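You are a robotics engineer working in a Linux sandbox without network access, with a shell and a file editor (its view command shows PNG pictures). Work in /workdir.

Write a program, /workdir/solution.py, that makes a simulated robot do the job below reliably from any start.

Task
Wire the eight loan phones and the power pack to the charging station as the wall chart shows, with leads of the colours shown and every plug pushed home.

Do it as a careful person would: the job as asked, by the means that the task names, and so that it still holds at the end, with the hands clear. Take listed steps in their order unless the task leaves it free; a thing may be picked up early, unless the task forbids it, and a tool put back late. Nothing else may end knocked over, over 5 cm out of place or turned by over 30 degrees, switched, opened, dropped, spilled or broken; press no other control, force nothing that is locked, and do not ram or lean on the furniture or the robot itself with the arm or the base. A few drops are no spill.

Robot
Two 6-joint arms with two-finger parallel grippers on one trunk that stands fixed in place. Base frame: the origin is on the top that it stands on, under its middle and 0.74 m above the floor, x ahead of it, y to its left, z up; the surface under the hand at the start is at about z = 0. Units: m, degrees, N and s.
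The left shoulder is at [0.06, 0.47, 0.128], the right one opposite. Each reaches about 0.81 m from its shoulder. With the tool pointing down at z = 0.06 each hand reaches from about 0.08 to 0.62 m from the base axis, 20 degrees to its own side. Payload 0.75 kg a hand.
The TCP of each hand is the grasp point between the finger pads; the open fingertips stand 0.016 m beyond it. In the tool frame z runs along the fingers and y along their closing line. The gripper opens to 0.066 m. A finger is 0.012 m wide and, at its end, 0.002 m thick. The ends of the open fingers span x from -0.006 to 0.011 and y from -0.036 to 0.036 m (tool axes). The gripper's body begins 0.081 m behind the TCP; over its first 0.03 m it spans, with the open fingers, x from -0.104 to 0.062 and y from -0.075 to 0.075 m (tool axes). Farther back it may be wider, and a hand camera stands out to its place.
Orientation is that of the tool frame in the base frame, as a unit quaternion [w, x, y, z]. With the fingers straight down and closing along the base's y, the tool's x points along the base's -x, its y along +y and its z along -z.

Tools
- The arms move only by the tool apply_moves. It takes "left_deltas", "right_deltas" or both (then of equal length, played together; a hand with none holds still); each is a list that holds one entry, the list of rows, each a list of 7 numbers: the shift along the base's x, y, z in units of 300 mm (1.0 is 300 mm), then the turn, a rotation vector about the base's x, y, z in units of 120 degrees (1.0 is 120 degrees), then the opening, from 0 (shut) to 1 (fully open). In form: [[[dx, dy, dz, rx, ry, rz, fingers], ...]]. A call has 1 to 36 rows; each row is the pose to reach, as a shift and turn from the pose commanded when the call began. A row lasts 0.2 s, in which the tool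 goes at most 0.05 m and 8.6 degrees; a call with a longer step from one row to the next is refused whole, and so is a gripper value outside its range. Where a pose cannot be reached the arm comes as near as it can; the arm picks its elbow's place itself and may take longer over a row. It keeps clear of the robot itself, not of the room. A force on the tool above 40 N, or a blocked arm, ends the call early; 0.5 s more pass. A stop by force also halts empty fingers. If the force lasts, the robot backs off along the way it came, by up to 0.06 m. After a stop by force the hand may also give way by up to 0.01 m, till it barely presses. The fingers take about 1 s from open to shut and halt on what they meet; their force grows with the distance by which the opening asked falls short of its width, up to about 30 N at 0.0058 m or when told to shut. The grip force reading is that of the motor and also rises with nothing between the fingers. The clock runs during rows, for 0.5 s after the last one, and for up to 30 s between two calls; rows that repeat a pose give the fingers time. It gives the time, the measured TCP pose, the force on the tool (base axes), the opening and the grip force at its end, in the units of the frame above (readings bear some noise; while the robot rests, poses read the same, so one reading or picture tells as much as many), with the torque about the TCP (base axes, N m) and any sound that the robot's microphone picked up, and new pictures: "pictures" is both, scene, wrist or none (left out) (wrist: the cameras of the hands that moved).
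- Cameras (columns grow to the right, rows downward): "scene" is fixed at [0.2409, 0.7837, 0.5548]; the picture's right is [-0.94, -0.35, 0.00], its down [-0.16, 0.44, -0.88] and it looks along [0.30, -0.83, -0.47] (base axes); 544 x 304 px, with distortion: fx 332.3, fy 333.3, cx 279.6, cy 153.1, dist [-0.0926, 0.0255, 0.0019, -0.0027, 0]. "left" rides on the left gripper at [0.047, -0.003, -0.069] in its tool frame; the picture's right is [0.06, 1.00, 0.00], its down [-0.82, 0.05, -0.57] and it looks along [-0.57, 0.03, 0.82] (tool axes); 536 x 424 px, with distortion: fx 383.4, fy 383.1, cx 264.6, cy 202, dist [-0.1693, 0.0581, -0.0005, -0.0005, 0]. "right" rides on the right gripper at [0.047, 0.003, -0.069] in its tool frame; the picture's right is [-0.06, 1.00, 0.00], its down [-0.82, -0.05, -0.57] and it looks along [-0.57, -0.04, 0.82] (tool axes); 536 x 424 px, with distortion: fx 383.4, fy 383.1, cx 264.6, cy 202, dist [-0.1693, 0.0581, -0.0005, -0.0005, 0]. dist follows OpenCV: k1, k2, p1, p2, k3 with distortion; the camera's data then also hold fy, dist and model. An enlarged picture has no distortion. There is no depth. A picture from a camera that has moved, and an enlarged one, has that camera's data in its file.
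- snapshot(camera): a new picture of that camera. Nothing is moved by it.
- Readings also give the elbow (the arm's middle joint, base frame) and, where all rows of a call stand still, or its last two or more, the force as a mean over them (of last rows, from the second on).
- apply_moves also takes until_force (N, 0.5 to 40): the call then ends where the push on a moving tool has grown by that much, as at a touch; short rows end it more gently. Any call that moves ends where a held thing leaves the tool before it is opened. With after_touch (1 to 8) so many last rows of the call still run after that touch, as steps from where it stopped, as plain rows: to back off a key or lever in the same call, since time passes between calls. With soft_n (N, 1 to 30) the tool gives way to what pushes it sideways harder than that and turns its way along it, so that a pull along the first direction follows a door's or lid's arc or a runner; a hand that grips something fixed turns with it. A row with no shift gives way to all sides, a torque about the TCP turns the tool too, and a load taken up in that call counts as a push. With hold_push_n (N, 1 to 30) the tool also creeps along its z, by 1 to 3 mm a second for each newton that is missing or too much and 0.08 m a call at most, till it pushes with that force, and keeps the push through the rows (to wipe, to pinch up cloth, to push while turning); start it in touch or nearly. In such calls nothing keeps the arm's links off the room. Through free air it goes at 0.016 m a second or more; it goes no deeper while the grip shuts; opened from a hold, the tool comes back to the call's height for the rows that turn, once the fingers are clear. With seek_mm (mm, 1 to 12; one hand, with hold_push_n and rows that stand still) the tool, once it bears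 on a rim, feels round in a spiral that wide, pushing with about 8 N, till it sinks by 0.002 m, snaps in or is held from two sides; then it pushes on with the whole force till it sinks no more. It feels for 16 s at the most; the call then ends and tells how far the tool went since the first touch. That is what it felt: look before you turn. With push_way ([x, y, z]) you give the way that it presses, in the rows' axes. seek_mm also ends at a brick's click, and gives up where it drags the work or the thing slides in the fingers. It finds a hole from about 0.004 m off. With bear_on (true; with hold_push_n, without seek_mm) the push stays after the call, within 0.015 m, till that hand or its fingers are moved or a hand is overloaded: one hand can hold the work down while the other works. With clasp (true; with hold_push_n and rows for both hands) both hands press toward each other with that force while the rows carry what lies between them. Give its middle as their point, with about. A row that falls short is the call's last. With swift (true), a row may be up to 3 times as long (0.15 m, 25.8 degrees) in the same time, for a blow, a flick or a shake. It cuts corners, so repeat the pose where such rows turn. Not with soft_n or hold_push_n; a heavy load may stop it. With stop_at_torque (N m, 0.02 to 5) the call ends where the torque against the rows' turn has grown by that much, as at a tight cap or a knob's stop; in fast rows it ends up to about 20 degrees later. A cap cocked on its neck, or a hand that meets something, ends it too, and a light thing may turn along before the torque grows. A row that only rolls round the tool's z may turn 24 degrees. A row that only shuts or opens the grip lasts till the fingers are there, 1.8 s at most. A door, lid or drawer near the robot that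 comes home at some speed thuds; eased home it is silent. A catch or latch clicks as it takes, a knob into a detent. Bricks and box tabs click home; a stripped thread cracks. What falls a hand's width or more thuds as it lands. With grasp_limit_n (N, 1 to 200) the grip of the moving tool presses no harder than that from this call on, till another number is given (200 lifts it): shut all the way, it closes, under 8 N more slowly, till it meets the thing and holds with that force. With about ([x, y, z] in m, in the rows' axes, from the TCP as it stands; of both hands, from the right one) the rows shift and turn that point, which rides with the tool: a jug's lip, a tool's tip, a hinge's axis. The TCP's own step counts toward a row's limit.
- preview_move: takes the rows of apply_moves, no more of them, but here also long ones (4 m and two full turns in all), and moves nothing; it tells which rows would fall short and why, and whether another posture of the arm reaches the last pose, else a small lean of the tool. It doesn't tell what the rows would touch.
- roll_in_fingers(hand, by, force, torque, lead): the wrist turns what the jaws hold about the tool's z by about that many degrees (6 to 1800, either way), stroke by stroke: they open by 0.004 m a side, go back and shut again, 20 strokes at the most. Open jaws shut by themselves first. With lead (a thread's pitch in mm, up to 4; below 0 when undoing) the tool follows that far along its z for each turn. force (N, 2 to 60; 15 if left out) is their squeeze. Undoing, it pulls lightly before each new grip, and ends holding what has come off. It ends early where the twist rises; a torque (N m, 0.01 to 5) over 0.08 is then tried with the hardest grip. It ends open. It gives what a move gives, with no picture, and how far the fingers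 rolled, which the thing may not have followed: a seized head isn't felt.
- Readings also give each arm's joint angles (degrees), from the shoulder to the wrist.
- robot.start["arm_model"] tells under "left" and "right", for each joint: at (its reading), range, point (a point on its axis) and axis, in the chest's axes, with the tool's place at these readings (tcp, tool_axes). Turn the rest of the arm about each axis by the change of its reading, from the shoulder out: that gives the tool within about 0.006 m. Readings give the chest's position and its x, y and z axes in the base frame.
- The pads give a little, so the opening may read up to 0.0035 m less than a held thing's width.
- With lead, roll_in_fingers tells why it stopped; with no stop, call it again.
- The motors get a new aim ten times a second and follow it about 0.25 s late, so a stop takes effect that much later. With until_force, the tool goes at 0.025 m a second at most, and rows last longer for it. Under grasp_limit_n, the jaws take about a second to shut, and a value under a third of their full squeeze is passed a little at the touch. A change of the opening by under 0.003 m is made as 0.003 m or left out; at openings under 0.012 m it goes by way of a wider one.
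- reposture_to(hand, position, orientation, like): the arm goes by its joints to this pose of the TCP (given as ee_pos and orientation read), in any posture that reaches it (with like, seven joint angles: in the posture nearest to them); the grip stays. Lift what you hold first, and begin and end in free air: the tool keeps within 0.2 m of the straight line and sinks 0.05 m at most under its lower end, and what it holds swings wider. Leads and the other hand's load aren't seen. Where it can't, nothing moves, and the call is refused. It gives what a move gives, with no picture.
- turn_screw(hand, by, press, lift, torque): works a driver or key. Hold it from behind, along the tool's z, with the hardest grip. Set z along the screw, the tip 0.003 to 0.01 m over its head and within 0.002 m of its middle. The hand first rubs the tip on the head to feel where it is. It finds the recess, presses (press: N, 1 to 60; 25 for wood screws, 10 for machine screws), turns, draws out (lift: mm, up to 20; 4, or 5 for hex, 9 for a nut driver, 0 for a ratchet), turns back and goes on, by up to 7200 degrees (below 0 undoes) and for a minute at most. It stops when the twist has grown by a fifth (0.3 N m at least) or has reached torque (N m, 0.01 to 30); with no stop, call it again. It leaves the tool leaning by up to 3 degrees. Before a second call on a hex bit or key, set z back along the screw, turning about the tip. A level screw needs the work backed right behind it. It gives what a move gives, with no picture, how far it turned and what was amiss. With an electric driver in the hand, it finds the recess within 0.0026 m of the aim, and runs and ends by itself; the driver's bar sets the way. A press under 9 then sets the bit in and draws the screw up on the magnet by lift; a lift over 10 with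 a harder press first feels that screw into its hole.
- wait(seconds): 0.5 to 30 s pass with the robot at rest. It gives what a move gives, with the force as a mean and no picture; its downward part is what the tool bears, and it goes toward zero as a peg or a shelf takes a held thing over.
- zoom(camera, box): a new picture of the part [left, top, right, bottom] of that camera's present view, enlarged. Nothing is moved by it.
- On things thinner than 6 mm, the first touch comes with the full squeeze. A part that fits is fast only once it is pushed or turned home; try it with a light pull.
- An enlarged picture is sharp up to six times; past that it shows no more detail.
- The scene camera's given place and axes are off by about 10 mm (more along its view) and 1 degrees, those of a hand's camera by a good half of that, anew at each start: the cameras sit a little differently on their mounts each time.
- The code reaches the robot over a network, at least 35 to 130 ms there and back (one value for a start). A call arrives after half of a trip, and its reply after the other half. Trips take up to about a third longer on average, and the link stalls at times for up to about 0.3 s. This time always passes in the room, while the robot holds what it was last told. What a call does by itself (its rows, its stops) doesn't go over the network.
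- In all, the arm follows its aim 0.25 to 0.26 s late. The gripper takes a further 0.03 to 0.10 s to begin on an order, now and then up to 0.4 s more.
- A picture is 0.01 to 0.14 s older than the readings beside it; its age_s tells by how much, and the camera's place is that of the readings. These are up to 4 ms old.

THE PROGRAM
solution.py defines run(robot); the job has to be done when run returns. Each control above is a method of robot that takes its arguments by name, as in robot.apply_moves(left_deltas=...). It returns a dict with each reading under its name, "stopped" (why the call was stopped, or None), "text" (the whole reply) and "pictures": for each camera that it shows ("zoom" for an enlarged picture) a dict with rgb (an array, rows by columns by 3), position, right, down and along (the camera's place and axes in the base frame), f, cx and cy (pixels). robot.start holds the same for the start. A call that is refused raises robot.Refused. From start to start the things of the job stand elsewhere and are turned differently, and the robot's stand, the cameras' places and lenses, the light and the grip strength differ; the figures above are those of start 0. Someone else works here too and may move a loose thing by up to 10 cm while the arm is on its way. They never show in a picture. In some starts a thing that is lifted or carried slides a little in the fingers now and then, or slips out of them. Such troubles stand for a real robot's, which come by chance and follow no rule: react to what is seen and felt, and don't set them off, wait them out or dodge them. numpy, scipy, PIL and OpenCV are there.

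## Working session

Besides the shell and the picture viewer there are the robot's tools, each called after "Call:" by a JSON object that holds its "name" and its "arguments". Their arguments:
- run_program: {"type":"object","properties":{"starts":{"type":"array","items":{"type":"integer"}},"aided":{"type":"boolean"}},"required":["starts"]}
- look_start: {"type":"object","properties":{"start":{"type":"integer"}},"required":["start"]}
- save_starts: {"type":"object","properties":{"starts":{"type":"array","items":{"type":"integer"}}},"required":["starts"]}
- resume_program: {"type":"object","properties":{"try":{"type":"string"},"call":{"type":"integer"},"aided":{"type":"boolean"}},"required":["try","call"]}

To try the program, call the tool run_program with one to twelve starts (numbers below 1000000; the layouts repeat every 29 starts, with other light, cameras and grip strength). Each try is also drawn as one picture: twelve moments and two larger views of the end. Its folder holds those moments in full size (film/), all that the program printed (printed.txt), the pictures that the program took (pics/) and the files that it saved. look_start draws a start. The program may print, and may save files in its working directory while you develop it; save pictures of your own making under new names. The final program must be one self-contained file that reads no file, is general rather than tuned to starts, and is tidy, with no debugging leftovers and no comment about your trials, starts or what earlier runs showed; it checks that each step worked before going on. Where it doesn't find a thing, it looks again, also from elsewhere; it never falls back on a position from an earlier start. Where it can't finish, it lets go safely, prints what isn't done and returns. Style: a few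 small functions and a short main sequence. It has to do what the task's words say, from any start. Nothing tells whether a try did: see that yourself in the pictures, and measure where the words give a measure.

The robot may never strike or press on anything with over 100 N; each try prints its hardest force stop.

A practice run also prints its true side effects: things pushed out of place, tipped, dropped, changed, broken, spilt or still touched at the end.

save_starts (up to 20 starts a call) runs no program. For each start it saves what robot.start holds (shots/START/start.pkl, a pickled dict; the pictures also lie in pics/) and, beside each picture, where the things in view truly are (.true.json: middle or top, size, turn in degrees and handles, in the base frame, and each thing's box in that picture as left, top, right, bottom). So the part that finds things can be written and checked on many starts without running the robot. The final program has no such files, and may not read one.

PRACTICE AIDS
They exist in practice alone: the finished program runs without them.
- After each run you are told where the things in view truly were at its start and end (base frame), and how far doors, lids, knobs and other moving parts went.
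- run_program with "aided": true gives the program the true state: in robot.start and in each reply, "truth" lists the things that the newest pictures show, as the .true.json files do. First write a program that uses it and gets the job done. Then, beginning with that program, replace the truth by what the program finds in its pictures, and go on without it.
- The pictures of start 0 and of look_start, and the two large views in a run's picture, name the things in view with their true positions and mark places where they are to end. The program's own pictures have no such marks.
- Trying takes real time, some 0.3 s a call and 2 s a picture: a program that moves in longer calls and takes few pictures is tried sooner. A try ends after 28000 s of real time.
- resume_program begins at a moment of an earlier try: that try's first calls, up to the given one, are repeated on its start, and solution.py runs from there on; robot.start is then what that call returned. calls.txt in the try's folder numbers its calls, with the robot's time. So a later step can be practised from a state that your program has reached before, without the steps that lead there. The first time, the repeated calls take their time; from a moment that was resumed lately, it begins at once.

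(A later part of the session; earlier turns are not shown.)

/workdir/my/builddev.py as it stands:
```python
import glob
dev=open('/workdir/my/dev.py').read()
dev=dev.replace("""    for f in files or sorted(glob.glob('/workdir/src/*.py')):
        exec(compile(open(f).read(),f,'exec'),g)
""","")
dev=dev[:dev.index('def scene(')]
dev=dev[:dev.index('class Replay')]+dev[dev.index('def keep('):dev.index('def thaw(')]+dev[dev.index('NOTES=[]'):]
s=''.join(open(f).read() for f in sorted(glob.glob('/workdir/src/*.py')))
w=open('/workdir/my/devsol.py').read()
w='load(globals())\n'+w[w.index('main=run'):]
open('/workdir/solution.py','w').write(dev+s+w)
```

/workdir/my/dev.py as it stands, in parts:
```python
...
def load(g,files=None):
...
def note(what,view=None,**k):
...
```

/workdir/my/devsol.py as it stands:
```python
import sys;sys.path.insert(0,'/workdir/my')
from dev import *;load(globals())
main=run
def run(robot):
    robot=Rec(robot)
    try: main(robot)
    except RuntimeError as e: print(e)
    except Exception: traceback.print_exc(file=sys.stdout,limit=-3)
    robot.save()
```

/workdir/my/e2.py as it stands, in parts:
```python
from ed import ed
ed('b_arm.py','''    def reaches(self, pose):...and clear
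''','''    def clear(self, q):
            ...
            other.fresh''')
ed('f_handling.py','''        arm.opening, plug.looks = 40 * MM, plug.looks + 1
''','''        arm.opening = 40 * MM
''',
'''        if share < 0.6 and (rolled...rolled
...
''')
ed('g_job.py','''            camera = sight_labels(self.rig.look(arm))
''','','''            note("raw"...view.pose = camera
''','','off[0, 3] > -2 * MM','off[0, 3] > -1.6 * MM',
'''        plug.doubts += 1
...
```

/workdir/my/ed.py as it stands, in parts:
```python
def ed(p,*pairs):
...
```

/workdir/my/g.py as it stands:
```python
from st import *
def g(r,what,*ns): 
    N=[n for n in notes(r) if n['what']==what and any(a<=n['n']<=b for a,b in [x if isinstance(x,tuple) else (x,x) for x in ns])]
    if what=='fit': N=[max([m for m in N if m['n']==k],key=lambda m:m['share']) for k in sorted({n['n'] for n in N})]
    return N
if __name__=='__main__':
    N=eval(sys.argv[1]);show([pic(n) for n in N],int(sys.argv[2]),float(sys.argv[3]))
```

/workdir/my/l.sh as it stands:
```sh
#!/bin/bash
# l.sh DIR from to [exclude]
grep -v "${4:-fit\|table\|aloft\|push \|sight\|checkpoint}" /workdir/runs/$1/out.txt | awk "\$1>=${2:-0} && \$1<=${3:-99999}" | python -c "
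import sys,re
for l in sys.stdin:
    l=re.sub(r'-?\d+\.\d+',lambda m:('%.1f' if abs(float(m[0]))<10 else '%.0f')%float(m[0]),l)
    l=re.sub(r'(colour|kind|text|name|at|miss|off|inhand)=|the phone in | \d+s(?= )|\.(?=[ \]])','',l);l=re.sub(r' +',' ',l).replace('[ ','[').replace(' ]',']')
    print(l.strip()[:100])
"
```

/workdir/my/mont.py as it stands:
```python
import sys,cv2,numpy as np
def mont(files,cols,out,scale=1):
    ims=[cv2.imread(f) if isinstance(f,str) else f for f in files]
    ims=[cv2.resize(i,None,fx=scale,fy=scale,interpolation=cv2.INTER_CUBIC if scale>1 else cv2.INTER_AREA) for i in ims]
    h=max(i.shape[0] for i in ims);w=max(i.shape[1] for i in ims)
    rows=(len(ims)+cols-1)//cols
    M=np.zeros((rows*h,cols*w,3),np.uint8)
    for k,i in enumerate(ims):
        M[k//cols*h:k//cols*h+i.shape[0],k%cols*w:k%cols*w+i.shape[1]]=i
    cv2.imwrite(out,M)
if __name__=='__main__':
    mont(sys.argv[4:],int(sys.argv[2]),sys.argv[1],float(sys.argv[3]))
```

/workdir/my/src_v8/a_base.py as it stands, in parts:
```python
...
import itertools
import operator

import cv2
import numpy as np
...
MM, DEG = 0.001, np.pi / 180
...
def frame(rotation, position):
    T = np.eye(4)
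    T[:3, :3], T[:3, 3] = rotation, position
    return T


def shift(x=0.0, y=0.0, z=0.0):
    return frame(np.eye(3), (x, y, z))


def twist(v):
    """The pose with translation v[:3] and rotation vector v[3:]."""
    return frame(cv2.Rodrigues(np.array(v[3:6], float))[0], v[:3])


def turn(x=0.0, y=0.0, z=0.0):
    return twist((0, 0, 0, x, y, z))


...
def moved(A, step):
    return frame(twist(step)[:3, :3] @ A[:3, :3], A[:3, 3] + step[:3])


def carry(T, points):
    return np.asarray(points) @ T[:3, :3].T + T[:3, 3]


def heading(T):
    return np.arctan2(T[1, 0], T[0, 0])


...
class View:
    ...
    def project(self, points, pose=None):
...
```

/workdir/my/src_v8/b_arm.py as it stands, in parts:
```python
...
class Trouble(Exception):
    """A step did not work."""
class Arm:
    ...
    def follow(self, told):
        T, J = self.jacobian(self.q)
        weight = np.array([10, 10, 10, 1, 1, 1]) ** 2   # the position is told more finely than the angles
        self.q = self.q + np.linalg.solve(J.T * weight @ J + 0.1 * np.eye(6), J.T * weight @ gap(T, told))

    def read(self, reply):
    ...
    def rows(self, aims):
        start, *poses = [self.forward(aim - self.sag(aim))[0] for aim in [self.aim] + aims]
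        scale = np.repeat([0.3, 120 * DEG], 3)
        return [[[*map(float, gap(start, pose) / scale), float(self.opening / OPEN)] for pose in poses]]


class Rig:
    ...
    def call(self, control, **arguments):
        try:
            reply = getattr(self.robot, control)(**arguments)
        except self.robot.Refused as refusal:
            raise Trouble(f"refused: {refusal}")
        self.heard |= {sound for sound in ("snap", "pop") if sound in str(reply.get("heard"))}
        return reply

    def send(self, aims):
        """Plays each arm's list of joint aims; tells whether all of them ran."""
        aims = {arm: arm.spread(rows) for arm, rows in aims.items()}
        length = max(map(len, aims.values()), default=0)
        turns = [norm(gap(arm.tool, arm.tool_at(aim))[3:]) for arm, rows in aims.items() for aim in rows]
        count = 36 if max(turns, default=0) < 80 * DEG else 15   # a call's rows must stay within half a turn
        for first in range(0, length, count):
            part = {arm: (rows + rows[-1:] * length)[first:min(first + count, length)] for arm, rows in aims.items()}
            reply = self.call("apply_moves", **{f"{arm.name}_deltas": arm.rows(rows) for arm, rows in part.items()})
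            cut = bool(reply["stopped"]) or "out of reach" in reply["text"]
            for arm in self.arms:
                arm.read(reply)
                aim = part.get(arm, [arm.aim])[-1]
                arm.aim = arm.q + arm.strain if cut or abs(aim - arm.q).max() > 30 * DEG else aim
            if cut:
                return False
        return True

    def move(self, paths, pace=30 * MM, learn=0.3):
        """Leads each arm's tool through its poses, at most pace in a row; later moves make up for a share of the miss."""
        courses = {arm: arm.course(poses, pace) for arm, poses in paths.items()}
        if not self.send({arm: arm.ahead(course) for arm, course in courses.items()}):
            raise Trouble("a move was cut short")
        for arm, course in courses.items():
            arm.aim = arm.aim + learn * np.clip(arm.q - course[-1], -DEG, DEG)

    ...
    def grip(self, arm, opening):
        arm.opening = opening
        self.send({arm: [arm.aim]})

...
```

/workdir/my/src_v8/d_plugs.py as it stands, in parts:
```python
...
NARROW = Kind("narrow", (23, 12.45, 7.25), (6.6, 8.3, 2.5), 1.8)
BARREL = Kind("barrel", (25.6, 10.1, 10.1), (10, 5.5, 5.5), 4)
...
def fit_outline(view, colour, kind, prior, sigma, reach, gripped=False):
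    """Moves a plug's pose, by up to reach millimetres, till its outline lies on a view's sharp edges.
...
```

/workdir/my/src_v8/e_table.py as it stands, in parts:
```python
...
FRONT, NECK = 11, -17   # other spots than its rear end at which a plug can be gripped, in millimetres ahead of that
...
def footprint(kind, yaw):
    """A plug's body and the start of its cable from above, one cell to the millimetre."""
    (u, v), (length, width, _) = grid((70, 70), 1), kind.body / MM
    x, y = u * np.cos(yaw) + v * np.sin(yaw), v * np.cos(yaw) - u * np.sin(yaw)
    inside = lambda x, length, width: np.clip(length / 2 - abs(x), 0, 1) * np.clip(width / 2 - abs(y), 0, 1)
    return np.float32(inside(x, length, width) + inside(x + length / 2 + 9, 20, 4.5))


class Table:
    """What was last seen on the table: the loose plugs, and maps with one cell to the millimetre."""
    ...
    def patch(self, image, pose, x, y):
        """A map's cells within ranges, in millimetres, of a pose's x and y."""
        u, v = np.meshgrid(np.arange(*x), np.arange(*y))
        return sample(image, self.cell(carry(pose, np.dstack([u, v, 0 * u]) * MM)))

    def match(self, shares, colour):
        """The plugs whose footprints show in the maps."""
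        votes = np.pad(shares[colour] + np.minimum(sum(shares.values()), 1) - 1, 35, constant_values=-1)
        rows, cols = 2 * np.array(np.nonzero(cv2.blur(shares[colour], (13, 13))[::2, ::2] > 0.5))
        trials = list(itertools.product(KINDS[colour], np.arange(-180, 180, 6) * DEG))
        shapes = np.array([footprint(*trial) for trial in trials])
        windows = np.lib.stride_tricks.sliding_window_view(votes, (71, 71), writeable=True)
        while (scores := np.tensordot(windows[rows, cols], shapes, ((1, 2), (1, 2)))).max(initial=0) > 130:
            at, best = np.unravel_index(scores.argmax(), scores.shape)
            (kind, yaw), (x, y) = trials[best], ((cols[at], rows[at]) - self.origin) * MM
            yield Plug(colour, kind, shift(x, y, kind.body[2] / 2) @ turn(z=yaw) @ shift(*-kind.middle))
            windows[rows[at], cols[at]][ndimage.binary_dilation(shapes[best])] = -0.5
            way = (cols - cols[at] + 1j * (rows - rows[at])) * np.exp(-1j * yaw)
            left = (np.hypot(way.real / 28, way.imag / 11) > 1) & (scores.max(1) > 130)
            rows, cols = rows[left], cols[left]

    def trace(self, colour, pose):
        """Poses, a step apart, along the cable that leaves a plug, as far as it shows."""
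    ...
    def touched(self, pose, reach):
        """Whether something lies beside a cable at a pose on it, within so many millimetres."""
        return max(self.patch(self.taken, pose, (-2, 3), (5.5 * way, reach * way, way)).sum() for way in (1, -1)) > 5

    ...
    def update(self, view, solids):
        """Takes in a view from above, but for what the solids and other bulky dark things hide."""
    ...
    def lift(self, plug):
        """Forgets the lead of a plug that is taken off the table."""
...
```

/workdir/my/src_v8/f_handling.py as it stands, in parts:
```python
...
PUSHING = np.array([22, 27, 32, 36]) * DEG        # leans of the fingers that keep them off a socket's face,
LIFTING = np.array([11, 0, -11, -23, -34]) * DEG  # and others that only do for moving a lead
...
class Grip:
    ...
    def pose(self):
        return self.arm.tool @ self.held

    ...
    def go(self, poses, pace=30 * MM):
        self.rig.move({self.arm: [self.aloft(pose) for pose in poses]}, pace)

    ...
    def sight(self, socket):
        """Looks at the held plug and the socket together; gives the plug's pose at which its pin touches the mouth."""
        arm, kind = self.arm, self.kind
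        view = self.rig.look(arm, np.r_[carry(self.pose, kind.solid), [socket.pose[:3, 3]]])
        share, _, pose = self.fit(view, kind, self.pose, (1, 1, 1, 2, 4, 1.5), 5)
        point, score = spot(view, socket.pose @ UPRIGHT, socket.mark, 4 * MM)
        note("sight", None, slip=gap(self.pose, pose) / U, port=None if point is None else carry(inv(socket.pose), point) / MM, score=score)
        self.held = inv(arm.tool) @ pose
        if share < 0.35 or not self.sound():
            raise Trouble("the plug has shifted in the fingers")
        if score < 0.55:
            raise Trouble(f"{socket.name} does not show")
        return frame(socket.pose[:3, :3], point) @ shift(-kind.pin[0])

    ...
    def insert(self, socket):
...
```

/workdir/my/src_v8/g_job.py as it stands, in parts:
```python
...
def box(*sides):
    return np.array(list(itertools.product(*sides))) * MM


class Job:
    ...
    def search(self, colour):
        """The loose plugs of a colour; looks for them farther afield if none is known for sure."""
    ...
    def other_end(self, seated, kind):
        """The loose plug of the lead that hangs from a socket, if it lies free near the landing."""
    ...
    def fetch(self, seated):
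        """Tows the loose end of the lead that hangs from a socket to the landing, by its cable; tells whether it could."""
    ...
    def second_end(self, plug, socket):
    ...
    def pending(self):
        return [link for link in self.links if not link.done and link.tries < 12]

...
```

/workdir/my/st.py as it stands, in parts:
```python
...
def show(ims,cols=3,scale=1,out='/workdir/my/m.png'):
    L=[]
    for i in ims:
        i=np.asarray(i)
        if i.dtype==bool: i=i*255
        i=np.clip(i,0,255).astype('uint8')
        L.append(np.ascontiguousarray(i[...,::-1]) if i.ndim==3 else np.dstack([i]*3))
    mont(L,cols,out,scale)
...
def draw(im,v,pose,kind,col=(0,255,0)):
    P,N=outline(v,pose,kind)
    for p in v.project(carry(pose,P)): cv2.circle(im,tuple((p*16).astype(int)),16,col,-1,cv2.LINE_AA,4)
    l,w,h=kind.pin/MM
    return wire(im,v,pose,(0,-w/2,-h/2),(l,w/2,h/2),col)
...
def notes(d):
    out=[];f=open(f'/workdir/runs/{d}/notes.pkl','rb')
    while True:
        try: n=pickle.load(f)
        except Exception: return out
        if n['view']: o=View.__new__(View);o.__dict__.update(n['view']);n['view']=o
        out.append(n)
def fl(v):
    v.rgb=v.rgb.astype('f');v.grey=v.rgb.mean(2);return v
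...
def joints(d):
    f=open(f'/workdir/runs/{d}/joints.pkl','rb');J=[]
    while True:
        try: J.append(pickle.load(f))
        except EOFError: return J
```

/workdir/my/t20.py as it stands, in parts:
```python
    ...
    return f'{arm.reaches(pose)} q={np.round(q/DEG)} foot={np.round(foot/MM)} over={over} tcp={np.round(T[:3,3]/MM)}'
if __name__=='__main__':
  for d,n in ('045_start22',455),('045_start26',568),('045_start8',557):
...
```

View /workdir/my/m.png

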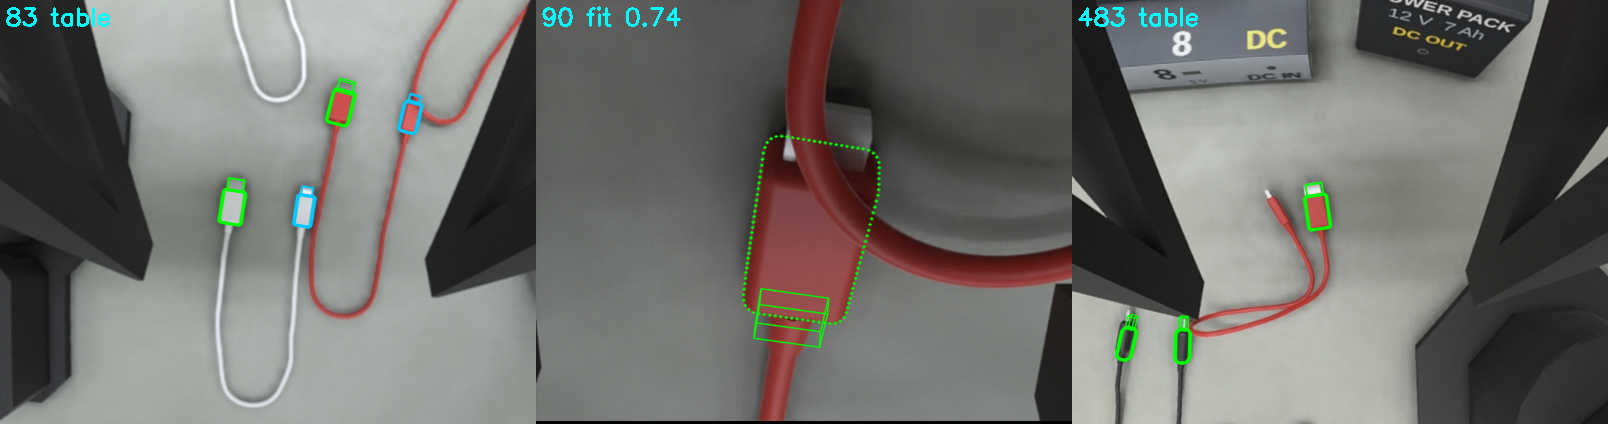

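```bash
cd /workdir/my; X="table\|fit\|first\|down\|peck\|push\|checkp\|aloft tilt=0.0 yaw=-\?0\|snap\|top"; bash l.sh 047_start134 476 640 "$X" | cut -c1-120; bash l.sh 047_start134 660 730 "$X" | grep -A30 "port 5" | grep -v "check.*\(bay\|port [^5]\|DC\|pack\)" | cut -c1-150; bash l.sh 047_start132 329 331 "$X"| cut -c1-120; grep "^194.*reply" ../runs/047_start131/out.txt | cut -c1-250; python g.py "g('047_start134','fit',485,526,577)+g('047_start134','table',(515,518))[-1:]+g('047_start132','fit',331)+[n for n in g('047_start134','check',(600,712)) if n['name']=='port 5']" 4 0.7
```

```text
478 grasp width=9.4 [3.5 0 -2.1] lean=25
485 sight slip=[-1.2 -0.1 2.1 1.8 -0.6 -0.5] port=[0 0.4 0.2] score=0.5
485 TROUBLE DC IN does not show
513 lies [-92 -208 11 -1.2 13 11] pitch=22 arm=right crowding=64
515 grasp width=9.4 [3.6 0 -1.3] lean=25
522 sight slip=[0.8 0.7 1.2 -2.4 -1.3 -1.8] port=[0 0.1 -0.0] score=0.6
526 sight slip=[-0.1 -0.4 2.5 -1.1 -6.4 -1.2] port=[0 -0.3 1.0] score=0.4
526 TROUBLE DC IN does not show
554 lies [-82 -214 8.8 -2.0 18 13] pitch=22 arm=right crowding=41
556 grasp width=9.4 [3.3 0 -2.1] lean=25
563 sight slip=[0.0 -0.4 -0.2 -2.3 1.5 -1.2] port=[0 0.0 -0.2] score=0.6
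567 sight slip=[-0.1 0.0 0.2 -0.7 -1.7 0.0] port=[0 0.1 0.2] score=0.6
573 sight slip=[0.7 -0.6 -0.2 0.0 3.6 -1.8] port=[0 0.4 0.4] score=0.8
577 sight slip=[-1.1 -0.1 0.7 0.4 -1.8 -0.1] port=None score=0
577 TROUBLE DC IN does not show
605 lies [-90 -210 9.9 5.2 -9.6 27] pitch=22 arm=right crowding=48
607 grasp width=9.4 [1.2 0 0.8] lean=12
607 REGRIP
607 PARK black barrel [-90 -270 5.0 0 0 4.6] cost=32 awkward=0
622 lies [-93 -272 3.4 0.1 5.7 -10] pitch=22 arm=right crowding=1.8
624 grasp width=9.4 [4.1 0 0.8] lean=25
631 sight slip=[-0.8 -0.2 2.4 0.9 -0.5 0.2] port=[0 0.2 0.1] score=0.6
635 sight slip=[-1.3 0.0 0.7 0.3 1.8 -0.5] port=[0 0.2 0.1] score=0.8
637 SEATED DC IN
680 check red wide share=0.8 port 5 [-1.1 0.7 -0.5 -0.8 -1 -7.4] empty=0.0
711 RESEAT port 5
716 grasp width=15 [2.8 0 -1.7] lean=22
717 reply heard: pop
717 pull F=2 [-15 -2.8 -1.8] force=[14 -16 -3.1] width=15
720 sight slip=[0.1 0.1 -0.2 -0.2 -1.2 -0.5] port=[0 -0.1 0.6] score=0.9
724 sight slip=[0.0 0.2 -0.1 0.1 -0.2 0.8] port=[0 -0.0 0.4] score=1.0
729 sight slip=[-0.4 0.5 0.6 -0.6 -1.4 1.3] port=[0 -0.2 0.6] score=1.0
331 sight slip=[0.2 0.1 0.2 -0.0 -1.0 0.1] port=[0 0 -3.1] score=0.5
331 TROUBLE bay 4 does not show
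194 394s    reply text=stopped in row 9 (left hand): the held thing left the tool; the commanded pose is now the measured one
```

View /workdir/my/m.png

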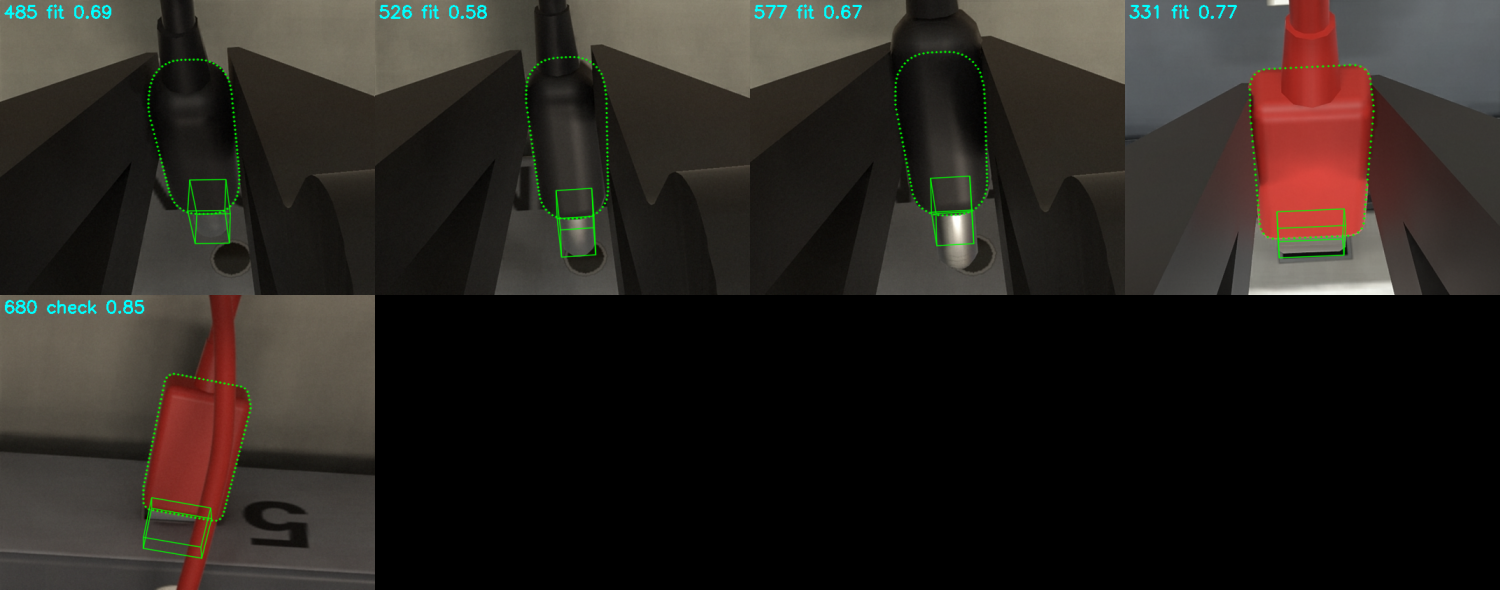

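```bash
cd /workdir/my; cat > t22.py <<'E'
import glob,collections,sys
C=collections.defaultdict(collections.Counter)
for d in sorted(sum((glob.glob(f'/workdir/runs/{r}_*') for r in sys.argv[1:]),[])):
    k=0
    for l in open(d+'/out.txt'):
        if ' sight ' in l: k+=1
        if 'SEATED' in l:
            n=l.split('name=')[1].strip();n='port' if 'port' in n else 'phone' if 'phone' in n else n
            C[n][k]+=1
            if k>3: print(d[-8:],l.strip(),k)
            k=0
for n,c in C.items(): print(n,sorted(c.items()))
E
python t22.py 045 047
cat > t23.py <<'E'
from st import *
import st,glob
from multiprocessing import Pool
def mk(off):
    def tone(rgb,colour):
        return -(60+off/3)*np.log(rgb.sum(-1)+off)
    return tone
def job(d):
    N=notes(d);out=[]
    for i,n in enumerate(N[:-1]):
        if n['what']=='fit' and n['colour']=='black' and N[i+1]['what']=='sight':
            v=fl(n['view']);prior=moved(n['pose'],-N[i+1]['slip']*U);R=[]
            ok=any(m['what']=='SEATED' for m in itertools.takewhile(lambda m:m['what']!='fit',N[i+1:]))
            for off in 15,60,150:
                st.tone=mk(off) if off>15 else (lambda rgb,c:-60*np.log(rgb.sum(-1)+15))
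                p,s=fit_outline(v,'black',BARREL,prior,np.repeat([MM,DEG],3)*(1,1,1,2,4,1.5),5,True);R.append((p,s))
            out.append((d,n['n'],ok,v,R))
    return out
if __name__=='__main__':
    D=[x.split('/')[-1] for x in sorted(glob.glob('/workdir/runs/04[57]_*'))]
    O=sum(Pool(8).map(job,D),[]);ims=[]
    for d,n,ok,v,R in O:
        tips=[v.project(carry(p,(0.01,0,0))) for p,s in R];unit=v.focal[0]*MM/.1
        dd=[norm(t-tips[0])/unit for t in tips[1:]]
        if max(dd)>0.7:
            print(d,n,ok,np.round(dd,1),[round(s,2) for p,s in R]);im=np.ascontiguousarray((255*(v.rgb/v.rgb.max())**.6).astype('B'))
            for (p,s),c in zip(R,((0,255,0),(255,255,0),(255,0,255))): draw(im,v,p,BARREL,c)
            ims.append(im[:,100:440])
    print(len(O));show(ims[:10],5,.9)
E
OMP_NUM_THREADS=1 python t23.py
```

```text
5_start7 312 597s SEATED name=the phone in bay 1 4
5_start9 254 477s SEATED name=the phone in bay 1 4
start128 300 606s SEATED name=port 5 5
start132 372 732s SEATED name=the phone in bay 4 4
start134 637 1297s SEATED name=DC IN 9
start138 200 391s SEATED name=the phone in bay 3 5
start138 532 1077s SEATED name=the phone in bay 8 6
port [(1, 164), (2, 21), (3, 7), (5, 1)]
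phone [(1, 156), (2, 18), (3, 12), (4, 3), (5, 1), (6, 1)]
DC IN [(1, 20), (2, 3), (9, 1)]
the power pack [(1, 20), (3, 1)]
045_start14 500 True [0.7 1.2] [np.float64(0.62), np.float64(0.56), np.float64(0.48)]
58
```

View /workdir/my/m.png

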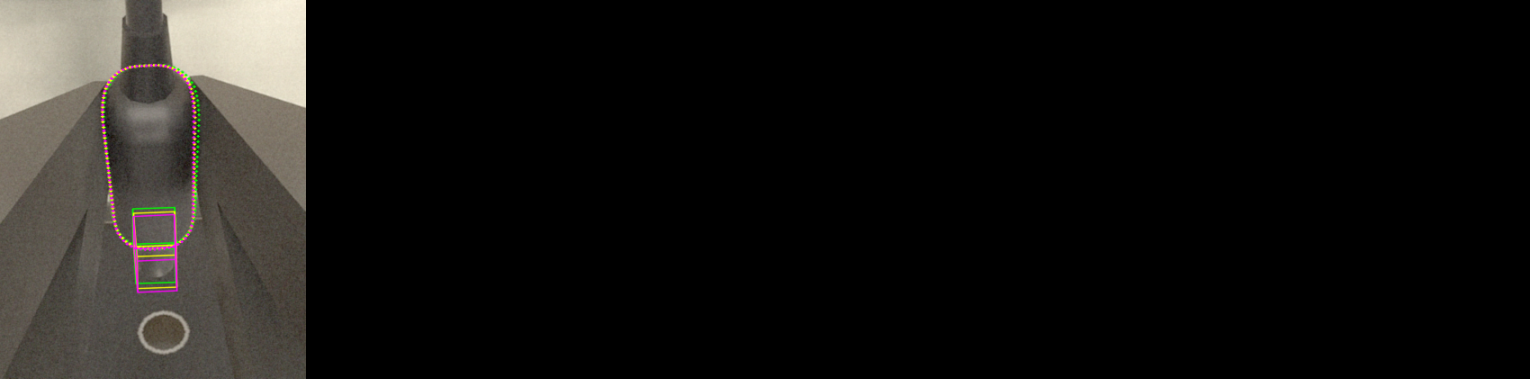

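```bash
cd /workdir/my; X="table\|fit\|first\|down\|checkp\|aloft\|top\|lies\|PARK"; bash l.sh 047_start134 515 637 "$X" | cut -c1-120; python - <<'E'
import pickle,glob,numpy as np
for d in sorted(glob.glob('/workdir/runs/047_*')):
    L=pickle.load(open(d+'/log.pkl','rb'))
    f=[x[2]['right_finger_force'] for x in L if 'right_width' in x[2] and .008<x[2]['right_width']<.0098]
    print(d[-3:],np.median(f),end='; ')
E
python g.py "g('047_start134','fit',522,563,567,573,631,635)" 6 0.5
```

```text
515 grasp width=9.4 [3.6 0 -1.3] lean=25
522 sight slip=[0.8 0.7 1.2 -2.4 -1.3 -1.8] port=[0 0.1 -0.0] score=0.6
523 peck aside=(0, 0) aim=[-0.3 0.3] [-1.9 1.3 -1.8] force=[-18 -4.4 3.6]
526 sight slip=[-0.1 -0.4 2.5 -1.1 -6.4 -1.2] port=[0 -0.3 1.0] score=0.4
526 TROUBLE DC IN does not show
556 grasp width=9.4 [3.3 0 -2.1] lean=25
563 sight slip=[0.0 -0.4 -0.2 -2.3 1.5 -1.2] port=[0 0.0 -0.2] score=0.6
564 peck aside=(0, 0) aim=[-1.0 1.4] [3.3 -1.2 3.1] force=[-12 -4.5 3.2]
567 sight slip=[-0.1 0.0 0.2 -0.7 -1.7 0.0] port=[0 0.1 0.2] score=0.6
568 peck aside=(0, 0) aim=[-0.3 -0.5] [2.8 0.1 0.6] force=[-12 -6 5.2]
569 push F=12 [4.0 0.5 -1.5] force=[-21 -8.4 3.4]
570 push F=16 [6.2 0.4 -3.8] force=[-26 -12 0.8]
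573 sight slip=[0.7 -0.6 -0.2 0.0 3.6 -1.8] port=[0 0.4 0.4] score=0.8
574 peck aside=(0, -1) aim=[-0.4 -1.8] [6.9 -2.3 3.5] force=[-3.8 -2.3 2.3]
577 sight slip=[-1.1 -0.1 0.7 0.4 -1.8 -0.1] port=None score=0
577 TROUBLE DC IN does not show
607 grasp width=9.4 [1.2 0 0.8] lean=12
607 REGRIP
624 grasp width=9.4 [4.1 0 0.8] lean=25
631 sight slip=[-0.8 -0.2 2.4 0.9 -0.5 0.2] port=[0 0.2 0.1] score=0.6
632 peck aside=(0, 0) aim=[1.0 -3] [1.0 1.1 -3.6] force=[-13 -5.7 6.3]
635 sight slip=[-1.3 0.0 0.7 0.3 1.8 -0.5] port=[0 0.2 0.1] score=0.8
636 peck aside=(0, 0) aim=[0.3 -0.8] [3.1 0.1 -0.0] force=[-11 -4.4 2.4]
637 reply heard: snap
637 push F=12 [8.6 0.1 0.4] force=[-8.2 -0.2 -0.8]
637 SEATED DC IN
118 28.0; 120 33.0; 121 24.1; 122 28.05; 126 33.2; 128 31.1; 131 32.95; 132 33.0; 134 30.0; 135 33.0; 138 33.1; 142 33.0; 
```

View /workdir/my/m.png

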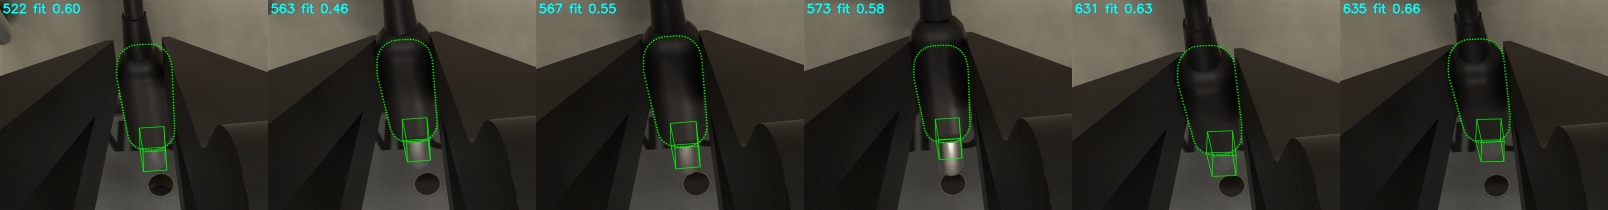

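```bash
cd /workdir/my; diff -rq ../src src_v8; cat ed.py; python - <<'E'
import pickle,glob,numpy as np
for d,ns in ('047_start138',(642,644)),('045_start22',(729,734)):
    L=pickle.load(open(f'/workdir/runs/{d}/log.pkl','rb'))
    for n in ns:
        name,k,r=L[n];print(n,{a:len(b[0]) for a,b in k.items()},repr(r['stopped']),round(r['time_s']-L[n-1][2].get('time_s',0),2),r['text'].split('\n')[0][:230])
E
```

```text
def ed(p,*pairs):
    p=p if p.startswith('/') else '/workdir/src/'+p
    s=open(p).read()
    for a,b in zip(pairs[::2],pairs[1::2]):
        if '...' in a and a not in s:
            x,y=a.split('...');i=s.index(x);j=s.index(y,i+len(x))+len(y);assert s.count(x)==1,x;s=s[:i]+b+s[j:]
        else:
            assert s.count(a)==1,(s.count(a),a);s=s.replace(a,b)
    open(p,'w').write(s)
642 {'right_deltas': 10} None 3.0 time_s: 1304.6
644 {'right_deltas': 5} None 2.1 time_s: 1308.6
729 {'left_deltas': 15} None 1372.0 time_s: 1372.0
734 {'left_deltas': 12} None 0.8 time_s: 1376.2
```

```bash
cd /workdir/my; cat > /tmp/e.py <<'E'
import sys;sys.path.insert(0,'/workdir/my')
from ed import ed
ed('a_base.py',"import operator\n","import operator\nimport re\n")
ed('b_arm.py',
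'''        for first in range(0, length, count):...                return False
        return True
''','''        done = 0
        while done < length:
            part = {arm: (rows + rows[-1:] * length)[done:min(done + count, length)] for arm, rows in aims.items()}
            reply = self.call("apply_moves", **{f"{arm.name}_deltas": arm.rows(rows) for arm, rows in part.items()})
            short = re.search(r"out of reach.*?row (\\d+)(?:.*?short by ([\\d.]+) m)?", reply["text"])   # such a row ends the call
            for arm in self.arms:
                arm.read(reply)
                aim = part.get(arm, [arm.aim])[-1]
                arm.aim = arm.q + arm.strain if short or reply["stopped"] or abs(aim - arm.q).max() > 30 * DEG else aim
            if reply["stopped"] or short and float(short[2] or 1) > 10 * MM:
                return False
            done += max(int(short[1]), 1) if short else count
        return True
''',
'''"""Plays each arm's list of joint aims; tells whether all of them ran."""''','''"""Plays each arm's list of joint aims; tells whether all of them were reached, or nearly."""')
ed('e_table.py',
'''    crowding: float = 0.0 ''','''    curl: int = 0            # the side to which it is seen to curl, if that is clear
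    crowding: float = 0.0 ''',
'''        turned = sum(heading(inv(a) @ b) for a, b in itertools.pairwise(self.cable))...        return 1 if self.kind is NARROW else -1
''','''        return self.curl or (1 if self.kind is NARROW else -1)
''',
'''    def like(self, other):
''','''    def overlaps(self, other):
        return self.colour == other.colour and norm(self.middle - other.middle) < 9 * MM

    def like(self, other):
''',
'''        """The plugs whose footprints show in the maps."""''','''        """The plugs whose footprints show in the maps; in doubt they face the station."""''',
'''        shapes = np.array([footprint(*trial) for trial in trials])
''','''        shapes = np.array([footprint(*trial) for trial in trials])
        handicap = np.float32([25 * (1 - np.cos(yaw)) for _, yaw in trials])
''',
"((1, 2), (1, 2)))).max(initial=0)","((1, 2), (1, 2))) - handicap).max(initial=0)",
'''    def measure(self, plug, shares, view):
''','''    def follow(self, plug):
        """Finds how a plug's cable runs; a lead that has turned over curls to the other side than usual."""
        plug.cable = self.trace(plug.colour, plug.pose)
        plug.tangled = len(plug.cable) < 45 or any(self.touched(pose, 8) for pose in plug.cable[2:54])
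        turned = sum(heading(inv(a) @ b) for a, b in itertools.pairwise(plug.cable))
        traced = int(turned < -2) - int(turned > 2)
        maybe = self.shares[plug.colour] + 1 - self.known
        beside = sum(way for way in (1, -1) if self.patch(maybe, plug.pose, (-60, -10), (10 * way, 75 * way, way)).sum() > 60)
        plug.curl = traced if traced and (plug.kind is BARREL or not plug.tangled) else beside * (traced != -beside)

    def measure(self, plug, shares, view):
''',
'''                plug.tries = max((old.tries for old in self.tried if old.colour == plug.colour and norm(old.middle - plug.middle) < 9 * MM), default=0)
''','''                plug.tries = max((old.tries for old in filter(plug.overlaps, self.tried)), default=0)
                plug.flaws += 2 * any(not old.flaws for old in filter(plug.overlaps, self.plugs))
''',
'''            plug.cable = self.trace(plug.colour, plug.pose)
            plug.tangled = len(plug.cable) < 45 or any(self.touched(pose, 8) for pose in plug.cable[2:54])
        note''','''            self.follow(plug)
        note''')
ed('f_handling.py',
'''LIFTING = np.array([11, 0, -11, -23, -34]) * DEG  # and others that only do for moving a lead
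''','''LIFTING = np.array([11, 0, -11, -23, -34]) * DEG  # and others that only do for moving a lead
CANTS = np.array([14, -14, 26, -26]) * DEG        # sideways leans that keep the hand off the robot's own body
''',
'''    choices = [([goal], PUSHING, 0), ([], PUSHING, 0), ([], LIFTING, 0)]...for roll in (14, -14, 26, -26)]:
''','''    choices = [([goal], PUSHING, 0), *[([goal], PUSHING[:1], roll) for roll in CANTS if plug.kind is BARREL], ([], PUSHING, 0), ([], LIFTING, 0)]
    if plug.tries % 4 == 3:   # after tries in vain, with upright fingers
        choices.reverse()
    for goals, pitches, roll in choices + [([], LIFTING[1:], roll) for roll in CANTS]:
''',
'''        if score < 0.55:
            raise Trouble(f"{socket.name} does not show")
        return frame(socket.pose[:3, :3], point) @ shift(-kind.pin[0])
''','''        return (frame(socket.pose[:3, :3], point) if score > 0.55 else socket.pose) @ shift(-kind.pin[0])
''',
'''        for aside in (0, 0), (0, 0), (0, -1), (0, 1), (1, 0), (-1, 0), (0, -2), (0, 2):
            self.rig.move({self.arm: [socket.pose @ shift(-self.kind.pin[0] - 14 * MM) @ inv(self.held)]}, 6 * MM, 1)
''','''        asides = (0, 0), (0, 0), (0, -1), (0, 1), (1, 0), (-1, 0), (0, -2), (0, 2)
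        for aside, distance in zip(asides, itertools.cycle((14 * MM, 16 * MM))):
            self.rig.move({self.arm: [socket.pose @ shift(-self.kind.pin[0] - distance) @ inv(self.held)]}, 6 * MM, 1)
''',
'''        if on_edge:   # so that it is laid down aslant and topples
            self.held = self.held @ turn(x=45 * DEG * arm.side) @ shift(z=-0.01)
''','''        if kind is not BARREL and ahead != NECK and abs(arm.width + MM - kind.body[2]) < MM:   # on edge: to be laid down aslant, so that it topples
            self.held = self.held @ turn(x=np.copysign(45 * DEG, pose[2, 1] * (-1) ** (self.plug.tries // 2))) @ shift(z=-0.01)
''')
ed('g_job.py',
'''    tries: int = 0

    @property
    def done''','''    tries: int = 0
    stalls: int = 0   # tries at the second end since the first was plugged in

    @property
    def done''',
'''        before = socket.pose @ shift(-0.034)   # coming''','''        grip.refuge = beside
        before = socket.pose @ shift(-0.034)   # coming''',
'''        before = socket.pose @ shift(-0.034)
        grip.go([shift(-0.01, 0, 0.04)''','''        before = socket.pose @ shift(-0.027)
        grip.go([shift(-0.01, 0, 0.04)''',
'''            if plug := self.other_end(seated, empty.kind):
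                self.second_end(plug, empty)
            elif link.tries % 5 == 0 or not self.fetch(seated):
                note("UNPLUG", None, name=first.name)
''','''            link.stalls += 1
            if link.stalls < 5 and (plug := self.other_end(seated, empty.kind)):
                self.second_end(plug, empty)
            elif link.stalls >= 5 or not self.fetch(seated):
                note("UNPLUG", None, name=first.name)
                link.stalls = 0
''',
"link.tries < 12","link.tries < 16")
E
python /tmp/e.py; python lint.py; grep -h "grasp width=[5-8]\.[0-9]* " -B3 ../runs/0[34]*/out.txt | grep "lies\|grasp" | sed 's/  */ /g' | cut -c1-90 | head -40
```

```text
attrs? {'random': 154, 'as_matrix': 264, 'Refused': 347, 'as_rotvec': 41, 'start': 342}
unused ['LABEL', 'SOCKET', 'VOLTS']
286 507s lies at=[-132.61 193.57 4.07 -1.43 0.11 140.22] pitch=-11.0 arm=left crowding=275
289 517s grasp width=5.3 inhand=[-15.35 0. 3.58] lean=-10.45
401 719s lies at=[-140.61 73.61 8.77 38.78 -59.94 -101.18] pitch=22.0 arm=left crowding=6.
403 729s grasp width=7.6 inhand=[ 2.64 -3.81 10.59] lean=22.03
126 273s lies at=[-207.9 177.44 8.64 -45.81 44.16 -80.53] pitch=22.0 arm=left crowding=11.
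128 285s grasp width=7.3 inhand=[ 0.9 0. -0.4] lean=21.26
435 988s lies at=[-73.08 -99.76 7.88 -47.43 4.58 -11.55] pitch=22.0 arm=right crowding=37.
437 997s grasp width=7.3 inhand=[ 2.24 0. -2.12] lean=21.6
507 1183s lies at=[-64.34 -75.88 4.46 89.23 4.79 12.19] pitch=22.0 arm=right crowding=16.8
509 1199s grasp width=5.9 inhand=[ 2.79 1.32 12.3 ] lean=17.33
539 1247s lies at=[ -60.87 -130.8 4.05 88.04 -11.42 0.4 ] pitch=22.0 arm=right crowding=2.
541 1258s grasp width=5.9 inhand=[ 2.33 0.51 13.11] lean=14.36
571 1306s lies at=[ -67.87 -133.02 4.37 87.35 -15.5 -3.81] pitch=22.0 arm=right crowding=7
573 1321s grasp width=5.9 inhand=[ 3.32 0.6 13.02] lean=14.62
603 1373s lies at=[ -59.54 -119.17 4.25 88.76 -12.16 2.57] pitch=22.0 arm=right crowding=1
605 1383s grasp width=5.9 inhand=[ 2.64 0.14 13.49] lean=12.55
635 1431s lies at=[ -71.01 -143.22 4.47 88.52 -9.47 -2.63] pitch=22.0 arm=right crowding=7
637 1441s grasp width=5.9 inhand=[ 4.04 1.8 11.82] lean=17.84
667 1490s lies at=[ -60.77 -130.72 4.18 89.15 -11.41 2.78] pitch=22.0 arm=right crowding=1
669 1504s grasp width=5.9 inhand=[ 1.31 0.08 13.55] lean=12.9
699 1553s lies at=[ -65.62 -131.54 3.96 87.84 -12.84 -1.43] pitch=22.0 arm=right crowding=
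701 1564s grasp width=5.9 inhand=[ 2.43 0.34 13.28] lean=15.0
731 1612s lies at=[ -62.32 -123.74 4.1 87.86 -15.96 -2.37] pitch=22.0 arm=right crowding=2
733 1622s grasp width=5.9 inhand=[ 2.75 0.33 13.3 ] lean=13.55  File "/tmp/e.py", line 66
    '''    choices = [([goal], PUSHING, 0), ([], PUSHING, 0), ([], LIFTING, 0)]...for roll in (14, -14, 26, -26)]:
                                                                                                                ^
SyntaxError: closing parenthesis ']' does not match opening parenthesis '(' on line 4
```

```bash
cd /workdir/my; python - <<'E'
s=open('/tmp/e.py').read()
s=s.replace('or nearly."""\')','or nearly."""\'\'\')')
s=s.replace("abs(arm.width + MM - kind.body[2]) < MM:   # on edge: to be laid down aslant, so that it topples","arm.width < kind.body[2]:   # on edge: laid down aslant, it topples")
s=s.replace("pose[2, 1] * (-1) ** (self.plug.tries // 2)","np.random.uniform(-1, 1) if on_edge else pose[2, 1]")
open('/tmp/e.py','w').write(s)
E
python /tmp/e.py; python lint.py
cat > t24.py <<'E'
from st import *
import glob
from multiprocessing import Pool
def job(d):
    N=notes(d);T=Table();out=[];cnt=0
    solids=[box((-1, 200), (-310, 316), (0, 47)), box((45, 200), (-245, 316), (0, 76))]
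    for i,n in enumerate(N):
        if n['what']=='table': T.update(fl(n['view']),solids);last=n
        if n['what']=='lies':
            p=twist(n['at']*U);c=[x for x in T.plugs if x.distance(p)<.012]
            if not c: out.append((d,n['n'],'none',[ (x.colour,x.flaws,round(heading(x.pose)/DEG)) for x in T.plugs if x.distance(p)<.03]));continue
            x=min(c,key=lambda x:x.distance(p));cnt+=1
            f=max([m for m in N[max(i-17,0):i] if m['what']=='fit' and m['n']==n['n']],key=lambda m:m['share'])
            second=any(m['what']=='landed' for m in N[max(i-20,0):i] if m['n']>=last['n'])
            if not second and x.curl and x.curl!=(1 if f['kind']=='narrow' else -1): out.append((d,n['n'],'curl',f['kind'],x.curl,x.tangled,last['n']))
            if x.flaws>1: out.append((d,n['n'],'flaws',x.flaws))
            T.lift(x)
    return out,cnt
if __name__=='__main__':
    D=[x.split('/')[-1] for x in sorted(glob.glob('/workdir/runs/04[57]_*'))]
    R=Pool(8).map(job,D)
    for o,c in R:
        for x in o: print(*x)
    print(sum(c for o,c in R))
E
OMP_NUM_THREADS=1 OPENBLAS_NUM_THREADS=1 python t24.py
```

```text
attrs? {'random': 155, 'as_matrix': 265, 'Refused': 348, 'as_rotvec': 42, 'start': 343}
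unused ['LABEL', 'SOCKET', 'VOLTS']
047_start118 381 curl barrel 1 False 379
047_start142 90 none [('red', 0, -12)]
047_start142 110 curl wide 1 True 107
047_start142 381 curl wide 1 True 379
047_start142 435 curl wide 1 True 433
047_start142 452 curl wide 1 True 450
047_start142 470 curl wide 1 True 468
047_start142 487 curl wide 1 True 485
632
```

```bash
cd /workdir/my; python - <<'E'
import pickle,glob,collections
C=collections.Counter()
for d in sorted(glob.glob('/workdir/runs/04[57]_*')):
    f=open(d+'/joints.pkl','rb');out=open(d+'/out.txt').read().split('\n')
    while True:
        try: j=pickle.load(f)
        except EOFError: break
        if not j['ok']:
            snap=any(l.startswith(f"{j['n']} ") and 'snap' in l for l in out)
            C[tuple(j['who']),snap]+=1
for k,v in C.most_common(): print(v,k)
E
grep -h -B1 -A1 "stopped in row.*force" ../runs/047_start120/out.txt | sed 's/  */ /g' | cut -c1-230 | head -24
X="table\|fit\|first\|down\|peck\|push\|sight\|check\|aloft\|snap\|top"; for x in "138 398 440" "138 137 142" "126 136 141" "135 121 126" "122 221 226" "122 373 378"; do set -- $x; echo "== $1"; bash l.sh 047_start$1 $2 $3 "$X" | cut -c1-100; done
```

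```text
31 (('insert', 'press', 'push'), True)
25 (('insert', 'press', 'push'), False)
4 (('look', 'hover', 'move'), False)
2 (('second_end', 'go', 'move'), False)
1 (('lay', 'go', 'move'), False)
150 312s push F=12 at=[ 6.97 0.2 -0.29] force=[-23.2 16.1 -1.5]
151 314s reply text=heard: snap | stopped in row 4 (left hand): the force on the tool passed its limit at 40 N (the readings are from after the stop); the commanded pose is now the measured one
151 314s push F=16 at=[11.36 0.03 0.76] force=[-4.1 4.7 -1.1]
--
165 337s peck aside=(0, 0) aim=[-0.41 0.44] at=[ 2.83 -0.01 -0.64] force=[-19.6 17.9 -2.9]
166 339s reply text=heard: snap | stopped in row 4 (left hand): the force on the tool passed its limit at 40 N (the readings are from after the stop); the commanded pose is now the measured one
166 339s push F=12 at=[ 6.48 0.21 -0.68] force=[ 9.1 -8.8 2.9]
--
185 382s push F=12 at=[ 8.16 -0.19 0.47] force=[-23.5 18.2 0.3]
186 384s reply text=heard: snap | stopped in row 4 (left hand): the force on the tool passed its limit at 40 N (the readings are from after the stop); the commanded pose is now the measured one
186 384s push F=16 at=[10.47 -0.3 0.57] force=[ 6.1 -9.2 5.8]
--
256 536s peck aside=(0, 0) aim=[0. 0.] at=[1.65 2.13 0.69] force=[-21. -17.3 -0.3]
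257 537s reply text=stopped in row 4 (right hand): the force on the tool passed its limit at 40 N (the readings are from after the stop); the commanded pose is now the measured one
257 537s push F=12 at=[1.45 2.86 0.28] force=[7.7 9.8 2.9]
--
261 543s peck aside=(0, 0) aim=[-1.28 -0.41] at=[ 1.62 -1.07 0.18] force=[-2.4 3.8 6.4]
262 544s reply text=stopped in row 4 (right hand): the force on the tool passed its limit at 40 N (the readings are from after the stop); the commanded pose is now the measured one
262 544s push F=12 at=[ 1.74 -0.6 0.13] force=[-5.5 -5.6 -1.7]
--
290 607s push F=12 at=[5.71 0.49 0.24] force=[-11.5 9. 0.4]
291 608s reply text=heard: snap | stopped in row 3 (left hand): the force on the tool passed its limit at 40 N (the readings are from after the stop); the commanded pose is now the measured one
291 608s push F=16 at=[8.84 0.68 0.14] force=[ 4.8 -6.2 -1.8]
--
== 138
400 lies [-181 -121 4.3 0.5 7.4 -6.3] pitch=11 arm=right crowding=4.2
402 grasp width=15 [2.5 0 -1.9] lean=14
402 REGRIP
402 PARK white wide [-90 75 4.4 0 0 4.6] cost=1268 awkward=0
417 lies [-93 78 9.5 -15 7.2 -5.6] pitch=22 arm=right crowding=31
419 grasp width=16 [3.4 0 -5.7] lean=25
419 REGRIP
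419 PARK white wide [-90 -210 4.4 0 0 4.6] cost=1450 awkward=0
434 lies [-101 -276 3.6 0.2 1.2 -8.6] pitch=22 arm=right crowding=57
436 grasp width=11 [3.5 0 1.4] lean=23
436 PARK white narrow [-176 -215 3.6 0 0 4.6] cost=286 awkward=0
== 138
139 lies [-97 106 4.6 -0.8 6.3 13] pitch=11 arm=left crowding=17
141 grasp width=15 [3.1 0 -2.2] lean=14
141 REGRIP
141 PARK white wide [-90 150 4.4 0 0 4.6] cost=1369 awkward=0
== 126
138 lies [-249 151 3.8 0.6 11 -6.4] pitch=22 arm=left crowding=119
140 grasp width=2.0 [-14 0 0.2] lean=25
140 REGRIP
140 PARK white wide [-180 315 4.4 0 0 4.6] cost=268 awkward=0
== 135
123 lies [-159 302 4.4 -0.2 2.0 18] pitch=-11 arm=left crowding=11
125 grasp width=15 [3.2 0 3.2] lean=-8.9
125 REGRIP
125 PARK white wide [-90 345 4.4 0 0 4.6] cost=450 awkward=0
== 122
223 lies [-180 303 4.0 0.2 15 -8.2] pitch=11 arm=left crowding=15
225 grasp width=15 [2.8 0 -1.4] lean=14
225 REGRIP
225 PARK red wide [-90 45 4.4 0 0 4.6] cost=32 awkward=0
== 122
375 lies [-281 242 4.1 0.4 5.6 -8.0] pitch=22 arm=left crowding=3.1
377 grasp width=15 [4.3 0 0.7] lean=25
377 REGRIP
377 PARK white wide [-180 45 4.4 0 0 4.6] cost=425 awkward=0
```

```bash
cd /workdir/my; rm -rf src_v9; cp -r ../src src_v9; python builddev.py; cd ..; python -c "import solution"; df -h /workdir | tail -1
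```

```text
/dev/vda        252G   18G   64G  22% /
```

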